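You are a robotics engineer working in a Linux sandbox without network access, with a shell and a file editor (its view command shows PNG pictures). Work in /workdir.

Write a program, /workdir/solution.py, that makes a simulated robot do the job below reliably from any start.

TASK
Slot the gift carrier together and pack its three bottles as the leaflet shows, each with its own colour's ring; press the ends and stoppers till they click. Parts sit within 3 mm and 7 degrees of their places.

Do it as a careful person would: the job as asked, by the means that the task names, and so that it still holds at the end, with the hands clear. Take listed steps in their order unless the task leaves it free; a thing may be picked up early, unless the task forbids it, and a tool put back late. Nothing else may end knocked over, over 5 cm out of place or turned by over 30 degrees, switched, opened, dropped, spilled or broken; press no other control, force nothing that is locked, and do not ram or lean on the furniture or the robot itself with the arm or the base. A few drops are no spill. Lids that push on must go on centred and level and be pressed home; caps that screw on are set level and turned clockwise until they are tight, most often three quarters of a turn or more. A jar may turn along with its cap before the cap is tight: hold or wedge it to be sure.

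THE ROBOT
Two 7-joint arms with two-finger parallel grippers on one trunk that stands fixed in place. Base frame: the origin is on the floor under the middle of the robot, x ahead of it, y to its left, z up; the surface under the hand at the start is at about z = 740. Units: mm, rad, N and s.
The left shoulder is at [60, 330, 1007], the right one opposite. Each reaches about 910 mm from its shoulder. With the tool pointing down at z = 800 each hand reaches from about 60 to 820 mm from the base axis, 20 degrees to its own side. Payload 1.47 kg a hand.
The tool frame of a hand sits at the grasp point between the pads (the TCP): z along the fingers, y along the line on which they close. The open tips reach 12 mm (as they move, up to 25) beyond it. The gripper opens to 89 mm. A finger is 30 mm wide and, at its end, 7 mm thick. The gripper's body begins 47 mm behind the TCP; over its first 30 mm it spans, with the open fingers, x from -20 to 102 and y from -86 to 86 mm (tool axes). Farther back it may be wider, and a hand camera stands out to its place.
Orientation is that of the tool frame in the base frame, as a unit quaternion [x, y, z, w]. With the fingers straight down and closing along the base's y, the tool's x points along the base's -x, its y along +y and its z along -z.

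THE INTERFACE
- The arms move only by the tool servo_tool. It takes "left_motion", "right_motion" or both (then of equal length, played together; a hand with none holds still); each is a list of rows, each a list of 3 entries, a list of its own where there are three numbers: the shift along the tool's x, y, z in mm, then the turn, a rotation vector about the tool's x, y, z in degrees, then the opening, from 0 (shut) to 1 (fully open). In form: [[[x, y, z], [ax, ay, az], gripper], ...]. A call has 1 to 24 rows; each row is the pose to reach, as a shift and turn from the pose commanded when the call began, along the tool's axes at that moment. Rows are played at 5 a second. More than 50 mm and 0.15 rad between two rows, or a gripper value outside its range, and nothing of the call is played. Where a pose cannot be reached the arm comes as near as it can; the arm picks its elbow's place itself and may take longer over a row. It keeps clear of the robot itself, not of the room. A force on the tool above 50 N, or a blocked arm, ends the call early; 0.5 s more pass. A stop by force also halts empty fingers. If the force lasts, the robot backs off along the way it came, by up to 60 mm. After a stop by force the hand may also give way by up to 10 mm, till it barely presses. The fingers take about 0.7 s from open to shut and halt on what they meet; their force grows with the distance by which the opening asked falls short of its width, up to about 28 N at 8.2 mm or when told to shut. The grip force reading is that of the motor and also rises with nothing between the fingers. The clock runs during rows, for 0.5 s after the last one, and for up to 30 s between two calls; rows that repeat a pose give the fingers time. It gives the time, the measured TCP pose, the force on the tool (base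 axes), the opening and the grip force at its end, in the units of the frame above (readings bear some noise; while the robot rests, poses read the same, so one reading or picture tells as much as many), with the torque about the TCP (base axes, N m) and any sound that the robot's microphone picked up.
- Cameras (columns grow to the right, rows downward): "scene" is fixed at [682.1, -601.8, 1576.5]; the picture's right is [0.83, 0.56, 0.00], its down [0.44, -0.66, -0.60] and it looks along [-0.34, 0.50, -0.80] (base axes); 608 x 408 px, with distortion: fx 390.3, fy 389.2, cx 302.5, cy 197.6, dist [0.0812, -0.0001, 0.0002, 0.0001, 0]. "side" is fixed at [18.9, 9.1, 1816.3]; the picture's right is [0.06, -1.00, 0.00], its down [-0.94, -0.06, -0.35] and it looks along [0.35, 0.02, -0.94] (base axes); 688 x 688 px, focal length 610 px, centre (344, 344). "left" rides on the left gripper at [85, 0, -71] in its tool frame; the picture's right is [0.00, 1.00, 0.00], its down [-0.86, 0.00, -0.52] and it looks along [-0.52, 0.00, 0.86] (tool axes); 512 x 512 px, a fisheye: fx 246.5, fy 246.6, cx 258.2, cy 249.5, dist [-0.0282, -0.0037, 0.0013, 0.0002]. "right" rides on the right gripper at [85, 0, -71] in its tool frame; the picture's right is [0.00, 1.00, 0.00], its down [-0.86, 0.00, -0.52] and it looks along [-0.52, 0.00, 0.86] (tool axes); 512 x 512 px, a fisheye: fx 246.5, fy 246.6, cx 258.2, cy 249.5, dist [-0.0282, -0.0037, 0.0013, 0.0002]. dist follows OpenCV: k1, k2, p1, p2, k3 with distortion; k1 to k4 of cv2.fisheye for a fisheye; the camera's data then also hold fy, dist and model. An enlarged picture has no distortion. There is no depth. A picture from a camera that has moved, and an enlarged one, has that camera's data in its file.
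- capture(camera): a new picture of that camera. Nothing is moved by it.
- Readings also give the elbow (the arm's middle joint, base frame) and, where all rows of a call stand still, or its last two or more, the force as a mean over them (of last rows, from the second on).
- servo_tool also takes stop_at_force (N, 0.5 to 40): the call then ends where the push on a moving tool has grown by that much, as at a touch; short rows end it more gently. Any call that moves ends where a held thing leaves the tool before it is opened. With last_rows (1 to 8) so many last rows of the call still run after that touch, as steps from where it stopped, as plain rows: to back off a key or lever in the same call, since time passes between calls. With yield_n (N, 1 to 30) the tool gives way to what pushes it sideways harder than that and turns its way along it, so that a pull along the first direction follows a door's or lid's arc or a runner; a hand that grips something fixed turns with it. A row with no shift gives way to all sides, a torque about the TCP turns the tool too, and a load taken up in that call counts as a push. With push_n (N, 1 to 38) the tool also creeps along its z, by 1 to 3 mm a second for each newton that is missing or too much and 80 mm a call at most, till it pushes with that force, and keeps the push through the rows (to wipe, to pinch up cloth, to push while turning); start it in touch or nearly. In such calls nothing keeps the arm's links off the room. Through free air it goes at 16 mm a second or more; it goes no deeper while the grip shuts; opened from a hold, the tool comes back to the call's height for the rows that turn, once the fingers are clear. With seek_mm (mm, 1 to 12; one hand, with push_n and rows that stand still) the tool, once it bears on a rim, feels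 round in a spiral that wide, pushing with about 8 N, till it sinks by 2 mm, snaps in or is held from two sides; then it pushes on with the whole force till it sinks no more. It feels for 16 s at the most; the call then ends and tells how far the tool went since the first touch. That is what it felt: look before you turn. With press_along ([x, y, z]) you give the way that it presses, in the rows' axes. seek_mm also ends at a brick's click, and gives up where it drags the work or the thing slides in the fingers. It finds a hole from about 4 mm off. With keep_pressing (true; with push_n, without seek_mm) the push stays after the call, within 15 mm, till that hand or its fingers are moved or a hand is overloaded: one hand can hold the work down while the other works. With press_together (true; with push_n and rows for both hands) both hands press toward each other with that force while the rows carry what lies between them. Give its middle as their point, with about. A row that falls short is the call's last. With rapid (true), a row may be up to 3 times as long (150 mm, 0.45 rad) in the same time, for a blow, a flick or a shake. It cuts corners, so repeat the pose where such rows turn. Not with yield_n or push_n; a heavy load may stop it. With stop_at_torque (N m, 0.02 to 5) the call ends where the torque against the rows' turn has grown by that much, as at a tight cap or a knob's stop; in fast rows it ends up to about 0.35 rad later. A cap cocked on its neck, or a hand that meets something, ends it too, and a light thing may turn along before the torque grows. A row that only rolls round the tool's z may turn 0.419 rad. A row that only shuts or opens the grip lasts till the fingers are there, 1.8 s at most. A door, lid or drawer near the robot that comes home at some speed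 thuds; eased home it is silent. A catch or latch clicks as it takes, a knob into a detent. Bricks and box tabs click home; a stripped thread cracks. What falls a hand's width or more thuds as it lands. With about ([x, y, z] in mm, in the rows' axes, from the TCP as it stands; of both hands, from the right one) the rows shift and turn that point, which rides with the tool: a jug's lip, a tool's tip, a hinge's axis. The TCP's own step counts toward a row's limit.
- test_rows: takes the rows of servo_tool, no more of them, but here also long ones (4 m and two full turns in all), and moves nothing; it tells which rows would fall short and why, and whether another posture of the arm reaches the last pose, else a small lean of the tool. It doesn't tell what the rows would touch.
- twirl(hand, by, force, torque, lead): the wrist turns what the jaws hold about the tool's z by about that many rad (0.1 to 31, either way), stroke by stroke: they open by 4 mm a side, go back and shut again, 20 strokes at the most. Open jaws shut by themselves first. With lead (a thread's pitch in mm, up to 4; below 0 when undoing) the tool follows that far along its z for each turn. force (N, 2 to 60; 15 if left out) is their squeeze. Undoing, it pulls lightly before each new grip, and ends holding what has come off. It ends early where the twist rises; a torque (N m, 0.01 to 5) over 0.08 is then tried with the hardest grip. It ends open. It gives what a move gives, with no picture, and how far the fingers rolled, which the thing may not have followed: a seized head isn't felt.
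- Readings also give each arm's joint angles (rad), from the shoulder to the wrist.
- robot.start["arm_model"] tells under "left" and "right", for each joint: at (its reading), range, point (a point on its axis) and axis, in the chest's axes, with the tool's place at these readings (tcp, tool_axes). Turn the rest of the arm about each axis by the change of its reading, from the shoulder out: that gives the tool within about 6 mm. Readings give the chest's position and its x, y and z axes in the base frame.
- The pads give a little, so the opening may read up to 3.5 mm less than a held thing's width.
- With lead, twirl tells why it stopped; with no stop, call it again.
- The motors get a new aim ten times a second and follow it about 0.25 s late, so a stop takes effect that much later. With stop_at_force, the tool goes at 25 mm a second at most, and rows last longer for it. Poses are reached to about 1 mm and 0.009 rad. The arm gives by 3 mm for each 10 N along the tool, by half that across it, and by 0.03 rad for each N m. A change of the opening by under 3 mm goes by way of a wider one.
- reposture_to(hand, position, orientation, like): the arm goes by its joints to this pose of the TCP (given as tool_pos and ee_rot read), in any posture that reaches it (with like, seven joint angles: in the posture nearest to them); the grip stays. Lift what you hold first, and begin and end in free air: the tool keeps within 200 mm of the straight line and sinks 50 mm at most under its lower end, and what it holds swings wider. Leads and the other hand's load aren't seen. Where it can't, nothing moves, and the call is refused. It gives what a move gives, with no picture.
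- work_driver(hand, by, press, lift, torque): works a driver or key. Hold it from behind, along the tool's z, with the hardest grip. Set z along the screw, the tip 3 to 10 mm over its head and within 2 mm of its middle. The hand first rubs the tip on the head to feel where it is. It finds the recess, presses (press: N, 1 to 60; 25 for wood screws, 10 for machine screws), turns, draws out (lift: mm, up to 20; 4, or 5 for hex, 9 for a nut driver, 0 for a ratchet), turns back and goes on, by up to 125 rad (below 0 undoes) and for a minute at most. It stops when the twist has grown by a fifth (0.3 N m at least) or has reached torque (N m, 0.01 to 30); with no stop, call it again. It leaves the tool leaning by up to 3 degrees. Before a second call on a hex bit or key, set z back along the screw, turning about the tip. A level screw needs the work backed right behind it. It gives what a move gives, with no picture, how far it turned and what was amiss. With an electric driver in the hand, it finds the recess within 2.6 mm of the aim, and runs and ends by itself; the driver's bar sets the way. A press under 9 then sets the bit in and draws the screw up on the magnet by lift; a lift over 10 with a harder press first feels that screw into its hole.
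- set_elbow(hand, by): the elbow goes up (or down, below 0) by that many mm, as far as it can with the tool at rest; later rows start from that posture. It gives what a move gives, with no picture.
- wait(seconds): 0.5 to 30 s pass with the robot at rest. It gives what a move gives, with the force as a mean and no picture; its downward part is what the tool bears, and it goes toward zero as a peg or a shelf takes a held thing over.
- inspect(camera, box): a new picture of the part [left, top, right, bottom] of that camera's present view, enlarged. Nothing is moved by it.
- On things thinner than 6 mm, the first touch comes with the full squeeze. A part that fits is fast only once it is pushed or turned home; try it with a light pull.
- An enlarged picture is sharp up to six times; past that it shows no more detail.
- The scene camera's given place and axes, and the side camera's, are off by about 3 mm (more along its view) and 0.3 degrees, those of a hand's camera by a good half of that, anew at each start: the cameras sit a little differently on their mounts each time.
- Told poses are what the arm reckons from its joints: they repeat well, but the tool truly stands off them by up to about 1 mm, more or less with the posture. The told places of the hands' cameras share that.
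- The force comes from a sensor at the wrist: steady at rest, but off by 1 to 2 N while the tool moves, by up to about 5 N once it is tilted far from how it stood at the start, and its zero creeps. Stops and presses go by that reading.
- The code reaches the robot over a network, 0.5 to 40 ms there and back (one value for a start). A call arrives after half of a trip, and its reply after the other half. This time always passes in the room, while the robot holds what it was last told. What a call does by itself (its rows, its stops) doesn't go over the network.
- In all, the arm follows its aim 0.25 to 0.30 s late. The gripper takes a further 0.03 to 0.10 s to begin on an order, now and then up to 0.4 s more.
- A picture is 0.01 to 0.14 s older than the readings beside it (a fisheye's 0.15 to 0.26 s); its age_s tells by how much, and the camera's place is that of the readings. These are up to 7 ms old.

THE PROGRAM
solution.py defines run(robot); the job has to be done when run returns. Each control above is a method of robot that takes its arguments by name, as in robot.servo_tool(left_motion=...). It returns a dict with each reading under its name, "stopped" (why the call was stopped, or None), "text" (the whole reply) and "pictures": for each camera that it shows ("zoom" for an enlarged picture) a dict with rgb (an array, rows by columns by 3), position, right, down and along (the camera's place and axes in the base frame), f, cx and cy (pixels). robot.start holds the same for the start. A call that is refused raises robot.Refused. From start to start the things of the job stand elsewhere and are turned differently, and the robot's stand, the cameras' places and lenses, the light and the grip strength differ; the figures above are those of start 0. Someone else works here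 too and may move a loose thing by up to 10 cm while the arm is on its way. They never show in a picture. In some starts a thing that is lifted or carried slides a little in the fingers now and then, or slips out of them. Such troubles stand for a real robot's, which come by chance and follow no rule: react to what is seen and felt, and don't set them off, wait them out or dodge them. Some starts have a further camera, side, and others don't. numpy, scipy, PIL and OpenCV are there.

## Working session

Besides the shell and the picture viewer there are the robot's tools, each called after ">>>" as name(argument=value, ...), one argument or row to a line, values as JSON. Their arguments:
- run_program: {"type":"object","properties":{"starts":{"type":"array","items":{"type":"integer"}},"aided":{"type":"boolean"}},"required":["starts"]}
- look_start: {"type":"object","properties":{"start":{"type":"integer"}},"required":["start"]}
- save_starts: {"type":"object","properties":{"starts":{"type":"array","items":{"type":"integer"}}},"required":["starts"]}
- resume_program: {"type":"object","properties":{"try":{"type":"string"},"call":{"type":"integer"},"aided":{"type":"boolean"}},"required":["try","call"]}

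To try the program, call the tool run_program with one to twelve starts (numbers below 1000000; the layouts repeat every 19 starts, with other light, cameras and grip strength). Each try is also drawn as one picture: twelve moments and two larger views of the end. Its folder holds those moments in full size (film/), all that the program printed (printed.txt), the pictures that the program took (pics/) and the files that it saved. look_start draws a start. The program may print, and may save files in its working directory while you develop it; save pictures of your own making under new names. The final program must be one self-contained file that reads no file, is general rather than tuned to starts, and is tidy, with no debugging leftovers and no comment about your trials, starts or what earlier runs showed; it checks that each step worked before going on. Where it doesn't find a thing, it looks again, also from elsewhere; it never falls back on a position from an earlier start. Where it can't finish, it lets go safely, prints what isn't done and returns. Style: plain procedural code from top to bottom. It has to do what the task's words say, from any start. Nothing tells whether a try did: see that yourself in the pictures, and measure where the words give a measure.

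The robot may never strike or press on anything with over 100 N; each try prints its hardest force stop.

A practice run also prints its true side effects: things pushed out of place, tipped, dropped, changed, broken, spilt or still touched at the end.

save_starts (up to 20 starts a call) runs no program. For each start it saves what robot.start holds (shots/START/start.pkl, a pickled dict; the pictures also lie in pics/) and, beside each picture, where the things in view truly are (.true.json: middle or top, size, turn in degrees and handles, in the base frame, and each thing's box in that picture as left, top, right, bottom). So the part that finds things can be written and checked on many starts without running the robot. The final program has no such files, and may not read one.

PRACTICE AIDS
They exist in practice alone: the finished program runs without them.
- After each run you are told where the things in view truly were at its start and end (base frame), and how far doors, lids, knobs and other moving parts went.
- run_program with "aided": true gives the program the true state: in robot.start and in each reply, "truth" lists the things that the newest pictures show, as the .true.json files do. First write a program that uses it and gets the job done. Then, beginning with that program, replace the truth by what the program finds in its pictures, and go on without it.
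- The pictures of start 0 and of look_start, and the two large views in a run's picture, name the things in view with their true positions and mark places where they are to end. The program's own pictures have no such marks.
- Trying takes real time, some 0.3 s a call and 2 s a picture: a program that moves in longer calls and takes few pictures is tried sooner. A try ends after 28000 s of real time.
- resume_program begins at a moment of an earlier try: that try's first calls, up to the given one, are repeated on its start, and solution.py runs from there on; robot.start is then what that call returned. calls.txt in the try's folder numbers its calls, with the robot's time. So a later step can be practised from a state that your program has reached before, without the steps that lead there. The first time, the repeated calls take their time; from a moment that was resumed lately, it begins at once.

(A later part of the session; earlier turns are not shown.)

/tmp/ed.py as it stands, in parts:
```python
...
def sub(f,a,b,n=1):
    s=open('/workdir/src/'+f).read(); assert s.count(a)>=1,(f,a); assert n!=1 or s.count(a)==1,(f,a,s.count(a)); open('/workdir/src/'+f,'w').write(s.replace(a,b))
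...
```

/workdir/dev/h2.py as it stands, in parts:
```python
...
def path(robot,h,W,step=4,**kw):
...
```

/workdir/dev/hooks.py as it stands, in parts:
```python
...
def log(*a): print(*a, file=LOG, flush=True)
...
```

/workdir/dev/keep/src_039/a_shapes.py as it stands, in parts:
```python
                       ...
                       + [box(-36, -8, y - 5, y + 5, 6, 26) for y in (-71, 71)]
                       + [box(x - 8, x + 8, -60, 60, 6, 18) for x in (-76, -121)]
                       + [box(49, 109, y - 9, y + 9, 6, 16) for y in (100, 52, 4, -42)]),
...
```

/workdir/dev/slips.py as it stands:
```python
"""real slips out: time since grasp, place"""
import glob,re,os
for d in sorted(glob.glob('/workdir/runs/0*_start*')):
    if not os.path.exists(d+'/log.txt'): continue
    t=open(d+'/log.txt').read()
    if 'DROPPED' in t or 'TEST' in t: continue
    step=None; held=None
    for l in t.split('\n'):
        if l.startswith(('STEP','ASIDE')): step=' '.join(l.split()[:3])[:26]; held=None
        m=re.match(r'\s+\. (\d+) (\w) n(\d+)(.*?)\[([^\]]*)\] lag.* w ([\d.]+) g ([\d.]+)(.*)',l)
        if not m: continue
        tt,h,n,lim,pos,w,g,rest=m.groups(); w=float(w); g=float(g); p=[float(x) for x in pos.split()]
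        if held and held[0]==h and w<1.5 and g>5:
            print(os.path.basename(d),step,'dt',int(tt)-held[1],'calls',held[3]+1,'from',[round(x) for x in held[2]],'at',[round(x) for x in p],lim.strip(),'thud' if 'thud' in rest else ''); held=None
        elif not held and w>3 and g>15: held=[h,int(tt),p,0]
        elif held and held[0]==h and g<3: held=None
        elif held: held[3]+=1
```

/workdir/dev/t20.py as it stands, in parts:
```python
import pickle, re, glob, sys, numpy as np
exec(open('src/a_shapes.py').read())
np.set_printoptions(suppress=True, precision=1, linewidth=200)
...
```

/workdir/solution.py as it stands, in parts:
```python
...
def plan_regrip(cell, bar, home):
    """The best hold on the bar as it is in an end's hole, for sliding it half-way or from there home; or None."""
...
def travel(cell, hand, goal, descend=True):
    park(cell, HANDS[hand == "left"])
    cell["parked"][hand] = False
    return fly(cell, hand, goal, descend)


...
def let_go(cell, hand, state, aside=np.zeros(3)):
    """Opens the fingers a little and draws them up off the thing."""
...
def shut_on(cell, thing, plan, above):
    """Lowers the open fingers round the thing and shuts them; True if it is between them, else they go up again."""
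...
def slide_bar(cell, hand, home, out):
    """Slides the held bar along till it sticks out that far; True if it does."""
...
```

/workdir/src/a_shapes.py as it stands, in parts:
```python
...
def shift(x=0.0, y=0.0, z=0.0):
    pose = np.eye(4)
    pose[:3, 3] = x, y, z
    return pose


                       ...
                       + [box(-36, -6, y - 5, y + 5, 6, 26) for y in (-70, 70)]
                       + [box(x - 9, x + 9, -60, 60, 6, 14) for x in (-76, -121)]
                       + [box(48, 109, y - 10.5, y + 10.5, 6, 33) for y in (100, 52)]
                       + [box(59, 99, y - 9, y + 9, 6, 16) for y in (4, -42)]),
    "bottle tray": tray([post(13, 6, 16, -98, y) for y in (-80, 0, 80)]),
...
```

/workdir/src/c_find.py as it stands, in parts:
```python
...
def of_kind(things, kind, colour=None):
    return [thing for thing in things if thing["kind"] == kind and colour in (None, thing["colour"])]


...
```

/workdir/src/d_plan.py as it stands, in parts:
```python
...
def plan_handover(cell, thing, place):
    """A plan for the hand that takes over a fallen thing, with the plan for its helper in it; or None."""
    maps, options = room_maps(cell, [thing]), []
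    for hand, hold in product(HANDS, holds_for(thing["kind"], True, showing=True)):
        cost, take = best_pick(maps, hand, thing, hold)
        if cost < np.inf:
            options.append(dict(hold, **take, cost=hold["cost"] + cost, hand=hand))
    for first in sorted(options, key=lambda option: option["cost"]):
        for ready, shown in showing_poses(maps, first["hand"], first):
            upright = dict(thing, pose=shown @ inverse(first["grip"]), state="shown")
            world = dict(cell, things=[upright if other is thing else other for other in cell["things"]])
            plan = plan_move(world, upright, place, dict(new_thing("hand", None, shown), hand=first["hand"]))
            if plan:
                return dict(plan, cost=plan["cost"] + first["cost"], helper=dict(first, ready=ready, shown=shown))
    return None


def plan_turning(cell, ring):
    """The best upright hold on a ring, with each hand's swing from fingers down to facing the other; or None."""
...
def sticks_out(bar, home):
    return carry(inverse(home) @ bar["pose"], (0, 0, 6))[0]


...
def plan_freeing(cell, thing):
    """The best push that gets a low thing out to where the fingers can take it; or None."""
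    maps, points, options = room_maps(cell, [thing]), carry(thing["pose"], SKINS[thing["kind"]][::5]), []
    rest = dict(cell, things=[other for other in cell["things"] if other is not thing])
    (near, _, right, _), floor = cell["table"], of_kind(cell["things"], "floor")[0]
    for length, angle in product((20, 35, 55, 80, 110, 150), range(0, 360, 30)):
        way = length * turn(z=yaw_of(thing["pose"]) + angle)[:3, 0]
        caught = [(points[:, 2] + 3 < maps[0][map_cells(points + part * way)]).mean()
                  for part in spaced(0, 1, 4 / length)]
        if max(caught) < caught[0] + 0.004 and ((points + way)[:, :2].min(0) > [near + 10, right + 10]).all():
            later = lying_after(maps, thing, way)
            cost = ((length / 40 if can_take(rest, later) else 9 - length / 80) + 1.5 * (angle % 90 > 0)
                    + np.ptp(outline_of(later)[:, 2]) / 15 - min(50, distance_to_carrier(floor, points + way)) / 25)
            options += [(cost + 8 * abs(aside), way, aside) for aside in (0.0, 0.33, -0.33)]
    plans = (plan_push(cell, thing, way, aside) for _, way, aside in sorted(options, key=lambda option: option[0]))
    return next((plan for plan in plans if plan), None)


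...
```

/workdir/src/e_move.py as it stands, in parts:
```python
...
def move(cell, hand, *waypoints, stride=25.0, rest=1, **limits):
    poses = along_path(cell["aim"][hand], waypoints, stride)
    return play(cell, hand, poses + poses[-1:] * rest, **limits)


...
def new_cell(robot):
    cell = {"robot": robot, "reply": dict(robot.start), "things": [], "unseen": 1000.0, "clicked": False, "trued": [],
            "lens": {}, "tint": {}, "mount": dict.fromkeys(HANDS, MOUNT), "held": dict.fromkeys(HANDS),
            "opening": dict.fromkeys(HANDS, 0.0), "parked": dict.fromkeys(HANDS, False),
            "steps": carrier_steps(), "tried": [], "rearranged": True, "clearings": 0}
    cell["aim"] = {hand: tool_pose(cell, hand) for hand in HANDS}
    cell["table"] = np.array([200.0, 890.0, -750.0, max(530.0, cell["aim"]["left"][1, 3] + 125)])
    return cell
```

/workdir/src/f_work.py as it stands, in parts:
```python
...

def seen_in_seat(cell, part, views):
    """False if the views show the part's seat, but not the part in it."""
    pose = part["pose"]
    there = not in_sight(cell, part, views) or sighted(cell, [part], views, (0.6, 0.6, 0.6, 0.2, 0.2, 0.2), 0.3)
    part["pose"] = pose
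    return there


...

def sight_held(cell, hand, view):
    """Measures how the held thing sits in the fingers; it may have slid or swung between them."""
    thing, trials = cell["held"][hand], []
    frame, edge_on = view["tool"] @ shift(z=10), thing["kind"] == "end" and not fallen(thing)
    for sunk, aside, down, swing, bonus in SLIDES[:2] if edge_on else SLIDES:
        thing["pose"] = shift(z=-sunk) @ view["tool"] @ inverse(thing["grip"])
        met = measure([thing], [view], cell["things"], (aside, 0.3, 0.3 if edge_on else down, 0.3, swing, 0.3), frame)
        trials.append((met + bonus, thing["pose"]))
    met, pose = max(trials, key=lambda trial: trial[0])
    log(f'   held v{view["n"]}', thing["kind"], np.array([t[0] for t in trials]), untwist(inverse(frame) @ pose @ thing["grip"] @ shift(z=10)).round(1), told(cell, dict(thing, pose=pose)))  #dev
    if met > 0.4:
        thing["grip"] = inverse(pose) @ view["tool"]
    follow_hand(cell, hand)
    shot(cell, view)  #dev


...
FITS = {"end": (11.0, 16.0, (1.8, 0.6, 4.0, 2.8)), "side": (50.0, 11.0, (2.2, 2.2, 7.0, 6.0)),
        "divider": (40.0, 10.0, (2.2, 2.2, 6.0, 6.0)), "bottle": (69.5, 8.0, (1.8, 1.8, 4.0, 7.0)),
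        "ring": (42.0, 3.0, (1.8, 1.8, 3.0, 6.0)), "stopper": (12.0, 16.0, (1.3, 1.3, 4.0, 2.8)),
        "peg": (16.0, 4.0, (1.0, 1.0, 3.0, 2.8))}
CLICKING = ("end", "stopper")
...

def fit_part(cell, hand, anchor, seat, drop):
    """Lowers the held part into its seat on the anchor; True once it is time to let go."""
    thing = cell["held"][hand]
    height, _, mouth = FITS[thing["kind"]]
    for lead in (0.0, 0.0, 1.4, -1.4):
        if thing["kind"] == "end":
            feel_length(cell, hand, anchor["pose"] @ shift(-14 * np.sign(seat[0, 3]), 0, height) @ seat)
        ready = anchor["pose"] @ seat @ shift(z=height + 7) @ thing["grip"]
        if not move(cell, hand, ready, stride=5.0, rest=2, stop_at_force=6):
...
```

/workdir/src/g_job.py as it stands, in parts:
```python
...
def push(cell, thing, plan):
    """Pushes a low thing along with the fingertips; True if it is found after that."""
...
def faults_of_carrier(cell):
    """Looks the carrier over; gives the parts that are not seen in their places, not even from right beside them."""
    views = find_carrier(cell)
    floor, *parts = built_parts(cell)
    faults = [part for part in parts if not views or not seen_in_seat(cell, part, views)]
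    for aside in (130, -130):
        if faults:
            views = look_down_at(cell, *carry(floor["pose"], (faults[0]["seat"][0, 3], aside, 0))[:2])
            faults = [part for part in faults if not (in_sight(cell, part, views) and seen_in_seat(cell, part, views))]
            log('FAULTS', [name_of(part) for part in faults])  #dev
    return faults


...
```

View /workdir/v/a.png

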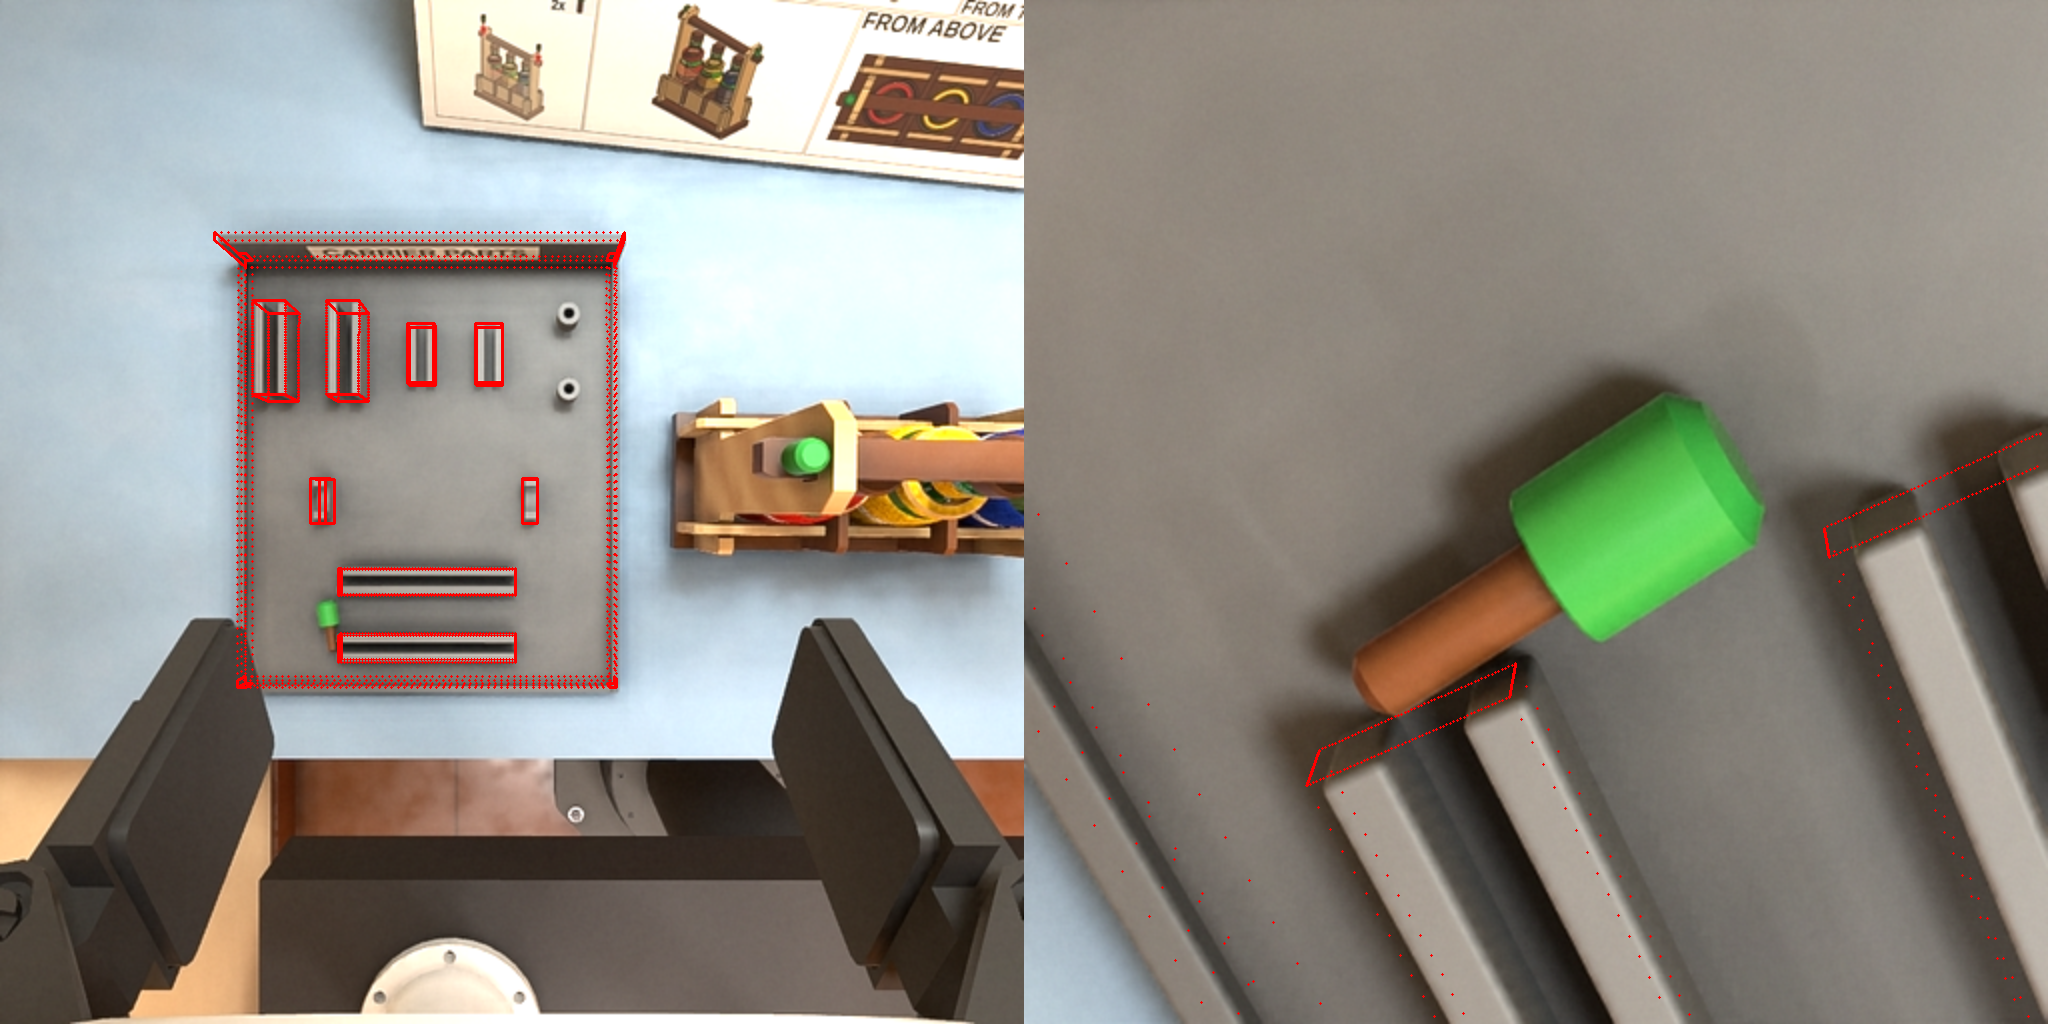

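```bash
cd /workdir && cat dev/ed.py dev/t48.py && python3 - <<'EOF'
import sys; sys.path.insert(0,'dev')
from ed import *
sub('a_shapes.py','-60, 60, 6, 14)','-60, 60, 6, 18)')
sub('a_shapes.py','y - 9, y + 9, 6, 16) for y in (4, -42)','y - 9, y + 9, 6, 18) for y in (4, -42)')
sub('d_plan.py','''            options += [(cost + 8 * abs(aside), way, aside) for aside in (0.0, 0.33, -0.33)]''',
'''            cost += 3 * sum(np.linalg.norm(thing["pose"][:3, 3] + way - goal) < 12 for goal in cell["pushed to"])
            options += [(cost + 8 * abs(aside), way, aside) for aside in (0.0, 0.33, -0.33)]''')
sub('g_job.py','''    if plan:
        push(cell, thing, plan)


def move_floor''','''    if plan:
        cell["pushed to"].append(thing["pose"][:3, 3] + plan[-1])
        push(cell, thing, plan)


def move_floor''')
sub('e_move.py','"tried": [], "rearranged"','"tried": [], "pushed to": [], "rearranged"')
sub('f_work.py','"peg": (16.0, 4.0, (1.0, 1.0, 3.0, 2.8))','"peg": (16.0, 4.0, (1.0, 1.0, 4.0, 2.8))')
sub('f_work.py','''def fit_part(cell, hand, anchor, seat, drop):''','''def draw_bar(cell, hand, bar, seat):
    """Where the bar's hole is too near the end for the held peg's head, draws the bar out by the peg's tip."""
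    outward = np.sign(seat[0, 3])
    lack = -outward * sticks_out(bar, of_kind(cell["things"], "floor")[0]["pose"] @ bar["seat"])
    if lack > 0.8:
        log('   DRAW', round(lack, 1))  #dev
        touch = bar["pose"] @ seat @ shift(z=FITS["peg"][0]) @ cell["held"][hand]["grip"]
        way = shift(*outward * (lack + 0.5) * bar["pose"][:3, 0])
        move(cell, hand, shift(z=3) @ touch, rest=2)
        move(cell, hand, shift(z=-4) @ touch, stride=2.0, stop_at_force=4)
        move(cell, hand, way @ shift(z=-0.5) @ cell["aim"][hand], stride=1.0, rest=2)
        move(cell, hand, way @ shift(z=3) @ touch)
        bar["pose"] = way @ bar["pose"]


def fit_part(cell, hand, anchor, seat, drop):''')
sub('f_work.py','''        sight_held(cell, hand, view)
        home = anchor["pose"] @ seat
''','''        sight_held(cell, hand, view)
        if anchor["kind"] == "bar":
            draw_bar(cell, hand, anchor, seat)
        home = anchor["pose"] @ seat
''')
sub('f_work.py','''def seen_in_seat(cell, part, views):''','''def seen_in_seat(cell, part, views, least=0.3):''')
sub('f_work.py','''(0.6, 0.6, 0.6, 0.2, 0.2, 0.2), 0.3)''','''(0.6, 0.6, 0.6, 0.2, 0.2, 0.2), least)''')
sub('g_job.py','''if not views or not seen_in_seat(cell, part, views)]''','''if not views or not seen_in_seat(cell, part, views, 0.2)]''')
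EOF
./lg.sh 156 all | grep -c FOUND; ls dev/x*.py; cat dev/x6.py; cat dev/hooks.py | sed -n 20,60p
```

```text
import re
def sub(f,a,b,n=1):
    s=open('/workdir/src/'+f).read(); assert s.count(a)>=1,(f,a); assert n!=1 or s.count(a)==1,(f,a,s.count(a)); open('/workdir/src/'+f,'w').write(s.replace(a,b))
def fn(f,name,new):
    s=open('/workdir/src/'+f).read(); m=re.search(r'^def '+name+r'\(.*?(?=^\S|\Z)',s[0:],re.S|re.M)
    i=s.index('def '+name+'('); j=re.search(r'\n\n\n|\n*\Z',s[i:]).start()+i
    open('/workdir/src/'+f,'w').write(s[:i]+new.strip('\n')+s[j:] if new.strip() else s[:i]+s[j:].lstrip('\n'))
import sys; sys.path.insert(0,'/workdir/dev')
from t14 import *
def at(t): return f"{middle_of(t)[0].round()} yaw {yaw_of(t['pose']):.0f} lean {np.degrees(np.arccos(t['pose'][2,2])):.0f}"
for a in sys.argv[1:]:
    r,i=a.split(':'); f=pickle.load(open(f'/workdir/runs/{r}/finds.pkl','rb'))[int(i)]; k=f['kind']
    V=screened([runview(r,n) for n in f['views']],f['things'],True); dv.at=at
    t=find_kind(V,k,f['colour'],f['area'],f['things'],1,True,0)[0]
    c=dict(things=f['things']+[t],table=f['area']-[4,-80,10,-10],unseen=TABLE,tried=[]); print(a,at(t))
    for n in range(4):
        t0=time.time()
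        if can_take(c,t): print('  can take'); break
        p=plan_freeing(c,t); print('  ',p and (p[0],p[2][:3,3].round(),p[2][:3,2],p[3]),round(time.time()-t0))
        if not p: break
        t['pose']=lying_after(room_maps(c,[t]),t,p[3])['pose']
9
dev/x1.py
dev/x2.py
dev/x3.py
dev/x4.py
dev/x5.py
dev/x6.py
# forced drops in the real flow (first six steps only)
_bring = bring_and_fit; _steps = carrier_steps; DROPS = {}
def carrier_steps(): return _steps()[:NSTEPS]
def bring_and_fit(cell, hand, plan, seat, gate):
    n = NSTEPS - len(cell['steps']); thing = cell['held'][hand]
    rng = np.random.default_rng(int(abs(cell['robot'].start['left_tool_pos'][0]) * 10) + n)
    if n in WHICH and n not in DROPS:
        DROPS[n] = 1
        goal = of_kind(cell["things"], "floor")[0]["pose"] @ gate @ thing["grip"]
        maps = room_maps(cell); roll = OUTWARD[hand] * np.degrees(cell["reply"][hand + "_joint angles"][6])
        poses = route(maps, hand, cell["aim"][hand], goal, riding_points(cell, hand), roll)
        if poses:
            P = along_path(cell["aim"][hand], poses[:1], 35.0) + along_path(poses[0], poses[1:], 40.0)
            k = max(2, int(rng.uniform(0.15, 0.7) * len(P)))
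            P = P[:k]
            if len(P) > 3: play(cell, hand, P[:-3])
            rows = P[-3:] + P[-1:] * 2
            back = inverse(cell["aim"][hand]); w = (thing["width"] + 8) / WIDEST
            R = [[six[:3].tolist(), six[3:].tolist(), 0.0 if i < 1 else w] for i, six in enumerate(untwist(back @ p) for p in rows)]
            r = call(cell, "servo_tool", **{hand + "_motion": R}); cell["aim"][hand] = tool_pose(cell, hand); follow_hand(cell, hand)
            set_fingers(cell, hand, 30.0); set_fingers(cell, hand, 0.0)
            log('DROPPED', thing["kind"], k, tool_pose(cell, hand)[:3, 3].round(0))
            return False
    return _bring(cell, hand, plan, seat, gate)
NSTEPS = 6; WHICH = [2, 4, 5]
    m = middle_of(t)[0]; u = min(L, key=lambda u: np.linalg.norm(m - u['centre']))
    return 'err ' + str((m - u['centre']).round(1)) + (f" tilt {u['tilt']}" if u['tilt'] else '')
def devheld(cell, hand):
    t = cell['held'][hand]; look(cell, hand, outline_of(t)); e = told(cell, t)
    if e and abs(float(e.split('[')[1].split(']')[0].split()[2])) > 2.5: log('LIFTED', t['kind'], e, cell['reply'][hand + '_grip_force'])
def brief(p):
    g = p['grip']; s = f"{p['hand']} tilt {np.degrees(np.arctan2(g[0,2], -g[2,2])):.0f} at {carry(g, (0,0,finger_reach(p['width']))).round(0)} turn {p['turn']} open {p['opening']} drop {p.get('drop')} cost {p['cost']:.1f}"
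    return s + (f" HELPER {brief(p['helper'])} shown {p['helper']['shown'][:3,3].round(0)}" if 'helper' in p else '')
_find_kind = find_kind; _new_cell = new_cell; CELL = []; FINDS = []
def new_cell(robot):
    CELL.append(_new_cell(robot)); return CELL[0]
def find_kind(views, kind, colour, area, things, count, lost, leeway):
    r = _find_kind(views, kind, colour, area, things, count, lost, leeway)
    if lost:
        c = CELL[0]; T = [u for u in c['reply'].get('truth', []) if u['name'].endswith(kind) and (kind != 'bottle' or colour in u['name'])]
        log('FOUND', kind, [at(t) + told(c, t) for t in r], 'truth', [(np.round(u['centre']).tolist(), u['yaw'], u['tilt']) for u in T])
        FINDS.append(dict(views=[v['n'] for v in views], kind=kind, colour=colour, area=area, things=[dict(t) for t in things], count=count, truth=T, mount=dict(c['mount'])))
        pickle.dump(FINDS, open('finds.pkl', 'wb'))
    return r
```

```bash
cd /workdir && python3 - <<'EOF'
import sys; sys.path.insert(0,'dev')
from ed import *
sub('f_work.py','''@ cell["aim"][hand], stride=1.0, rest=2)
        move(cell, hand, way @ shift(z=3) @ touch)''','''@ cell["aim"][hand], stride=1.0, rest=2, stop_at_force=4)
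        move(cell, hand, shift(z=6) @ cell["aim"][hand])''')
EOF
sed -i 's/unseen=TABLE,tried=\[\])/unseen=TABLE,tried=[]); c["pushed to"]=[]/' dev/t48.py; python3 dev/t48.py 042_start156:0 042_start156:3; python3 dev/slips.py 2>&1 | tail -50 | cut -c1-150
```

```text
042_start156:0 [536. 303. 772.] yaw 0 lean 0
  can take
042_start156:3 [341. 413. 752.] yaw 97 lean 90
   ('left', array([347., 397., 785.]), array([ 0.17,  0.42, -0.89]), array([13.45, 32.31,  0.  ])) 3
  can take
026_start39 STEP dark divider dt 4 calls 2 from [624, 399, 794] at [624, 401, 963]  
026_start41 STEP red bottle dt 2 calls 1 from [797, -214, 893] at [797, -213, 921] force=20 
026_start45 STEP red bottle dt 4 calls 2 from [563, -257, 900] at [563, -257, 1070]  
028_start2 STEP yellow ring dt 5 calls 2 from [648, -376, 775] at [650, -295, 944]  
028_start39 STEP dark divider dt 2 calls 1 from [625, 399, 795] at [625, 399, 823] force=20 
028_start45 STEP dark divider dt 4 calls 2 from [588, 306, 795] at [589, 296, 965]  
028_start45 STEP dark divider dt 351 calls 295 from [589, 307, 796] at [697, 43, 843]  
028_start45 STEP dark divider dt 78 calls 56 from [682, -15, 789] at [683, -25, 972]  thud
028_start45 STEP red ring dt 6 calls 2 from [567, -462, 767] at [616, -196, 940]  thud
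028_start48 STEP red ring dt 5 calls 2 from [446, -238, 774] at [476, 39, 1005]  thud
030_start100 STEP red ring dt 5 calls 2 from [490, -370, 774] at [509, -321, 942]  thud
030_start45 STEP red ring dt 6 calls 2 from [567, -462, 766] at [633, -199, 939]  thud
030_start53 STEP blue ring dt 5 calls 2 from [580, -361, 768] at [582, -306, 943]  thud
030_start53 STEP blue ring dt 5 calls 2 from [580, -351, 768] at [574, -223, 941]  thud
032_start45 STEP light end dt 5 calls 2 from [676, 392, 943] at [549, 224, 1014]  
033_start114 STEP light side dt 5 calls 2 from [322, 344, 795] at [335, 284, 963]  thud
033_start121 STEP yellow ring dt 7 calls 2 from [728, -444, 765] at [701, -221, 941]  
036_start121 STEP light side dt 4 calls 2 from [514, 289, 794] at [516, 284, 962]  
036_start45 STEP dark stopper dt 6 calls 2 from [740, -119, 781] at [666, -80, 913]  thud
036_start48 STEP green peg dt 4 calls 2 from [645, 464, 787] at [643, 356, 963]  
038_start140 ASIDE bar (608.3,77.6,755. dt 9 calls 3 from [608, 78, 783] at [575, 488, 802]  thud
038_start140 STEP dark divider dt 6 calls 2 from [662, 250, 791] at [596, 61, 998]  thud
038_start142 STEP light side dt 2 calls 1 from [327, 268, 794] at [327, 268, 823] force=20 
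038_start152 STEP blue ring dt 6 calls 2 from [602, -311, 766] at [510, -107, 941]  
038_start152 STEP dark bar dt 2 calls 1 from [586, -61, 770] at [586, -61, 799] force=20 
038_start152 STEP dark bar dt 2 calls 1 from [584, -57, 767] at [584, -57, 795] force=20 
038_start152 STEP dark bar dt 4 calls 2 from [583, -56, 766] at [584, -57, 938]  
038_start153 STEP dark divider dt 5 calls 2 from [626, 353, 795] at [572, 150, 992]  thud
038_start155 STEP dark divider dt 4 calls 2 from [672, 367, 794] at [670, 356, 960]  
039_start121 STEP light end dt 4 calls 2 from [676, 342, 944] at [657, 270, 1040]  
039_start121 STEP dark bar dt 4 calls 2 from [545, 489, 767] at [551, 476, 943]  
039_start140 STEP dark divider dt 3 calls 2 from [663, 250, 795] at [663, 251, 964]  
039_start140 STEP yellow bottle dt 2 calls 1 from [680, -364, 901] at [680, -364, 929] force=20 
039_start145 STEP red bottle dt 2 calls 1 from [573, -385, 900] at [574, -385, 928] force=20 
039_start153 STEP dark divider dt 5 calls 2 from [626, 354, 794] at [585, 179, 1025]  
042_start156 STEP dark divider dt 4 calls 2 from [525, 303, 795] at [524, 293, 964]  
042_start156 STEP green peg dt 6 calls 2 from [273, 451, 788] at [413, 338, 964]  thud
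042_start157 STEP dark divider dt 4 calls 2 from [625, 252, 794] at [624, 250, 964]  
042_start164 STEP dark divider dt 4 calls 2 from [578, 176, 795] at [578, 176, 964]  
```

```bash
cd /workdir && sed -e 's/^def carrier_steps.*/def carrier_steps(): S = _steps(); return S[:2] + S[-3:]/' -e 's/^NSTEPS = .*/NSTEPS = 5; WHICH = [3, 4]/' dev/x6.py > dev/x7.py && cat >> dev/x7.py <<'EOF'
_fit_bar = fit_bar
def fit_bar(cell, hand, seat, tail):
    ok = _fit_bar(cell, hand, seat, tail)
    if ok:
        bar, above = of_kind(cell['things'], 'bar')[0], shift(z=42); home = of_kind(cell['things'], 'floor')[0]['pose'] @ seat
        off = 2.6 * (1 if int(abs(cell['robot'].start['left_tool_pos'][0]) * 10) % 3 else -1) * seat[0, 0]
        plan = plan_regrip(cell, bar, home); hand = plan['hand']; cell['opening'][hand] = 30.0
        if travel(cell, hand, above @ bar['pose'] @ plan['grip']) and shut_on(cell, bar, plan, above):
            slide_bar(cell, hand, home, off); let_go(cell, hand, 'set'); log('OFFSET', off * seat[0, 0])
    return ok
EOF
cat mk.sh; ./mk.sh dev/x7.py && python3 -c "import ast;ast.parse(open('solution.py').read())"
```

```text
#!/bin/bash
# mk.sh [final | extra files]
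cd /workdir
if [ "$1" = final ]; then cat src/*.py | grep -v '#dev$' > solution.py
else cat src/*.py dev/hooks.py "$@" > solution.py; fi
python3 -m py_compile solution.py && wc -l solution.py
2495 solution.py
```

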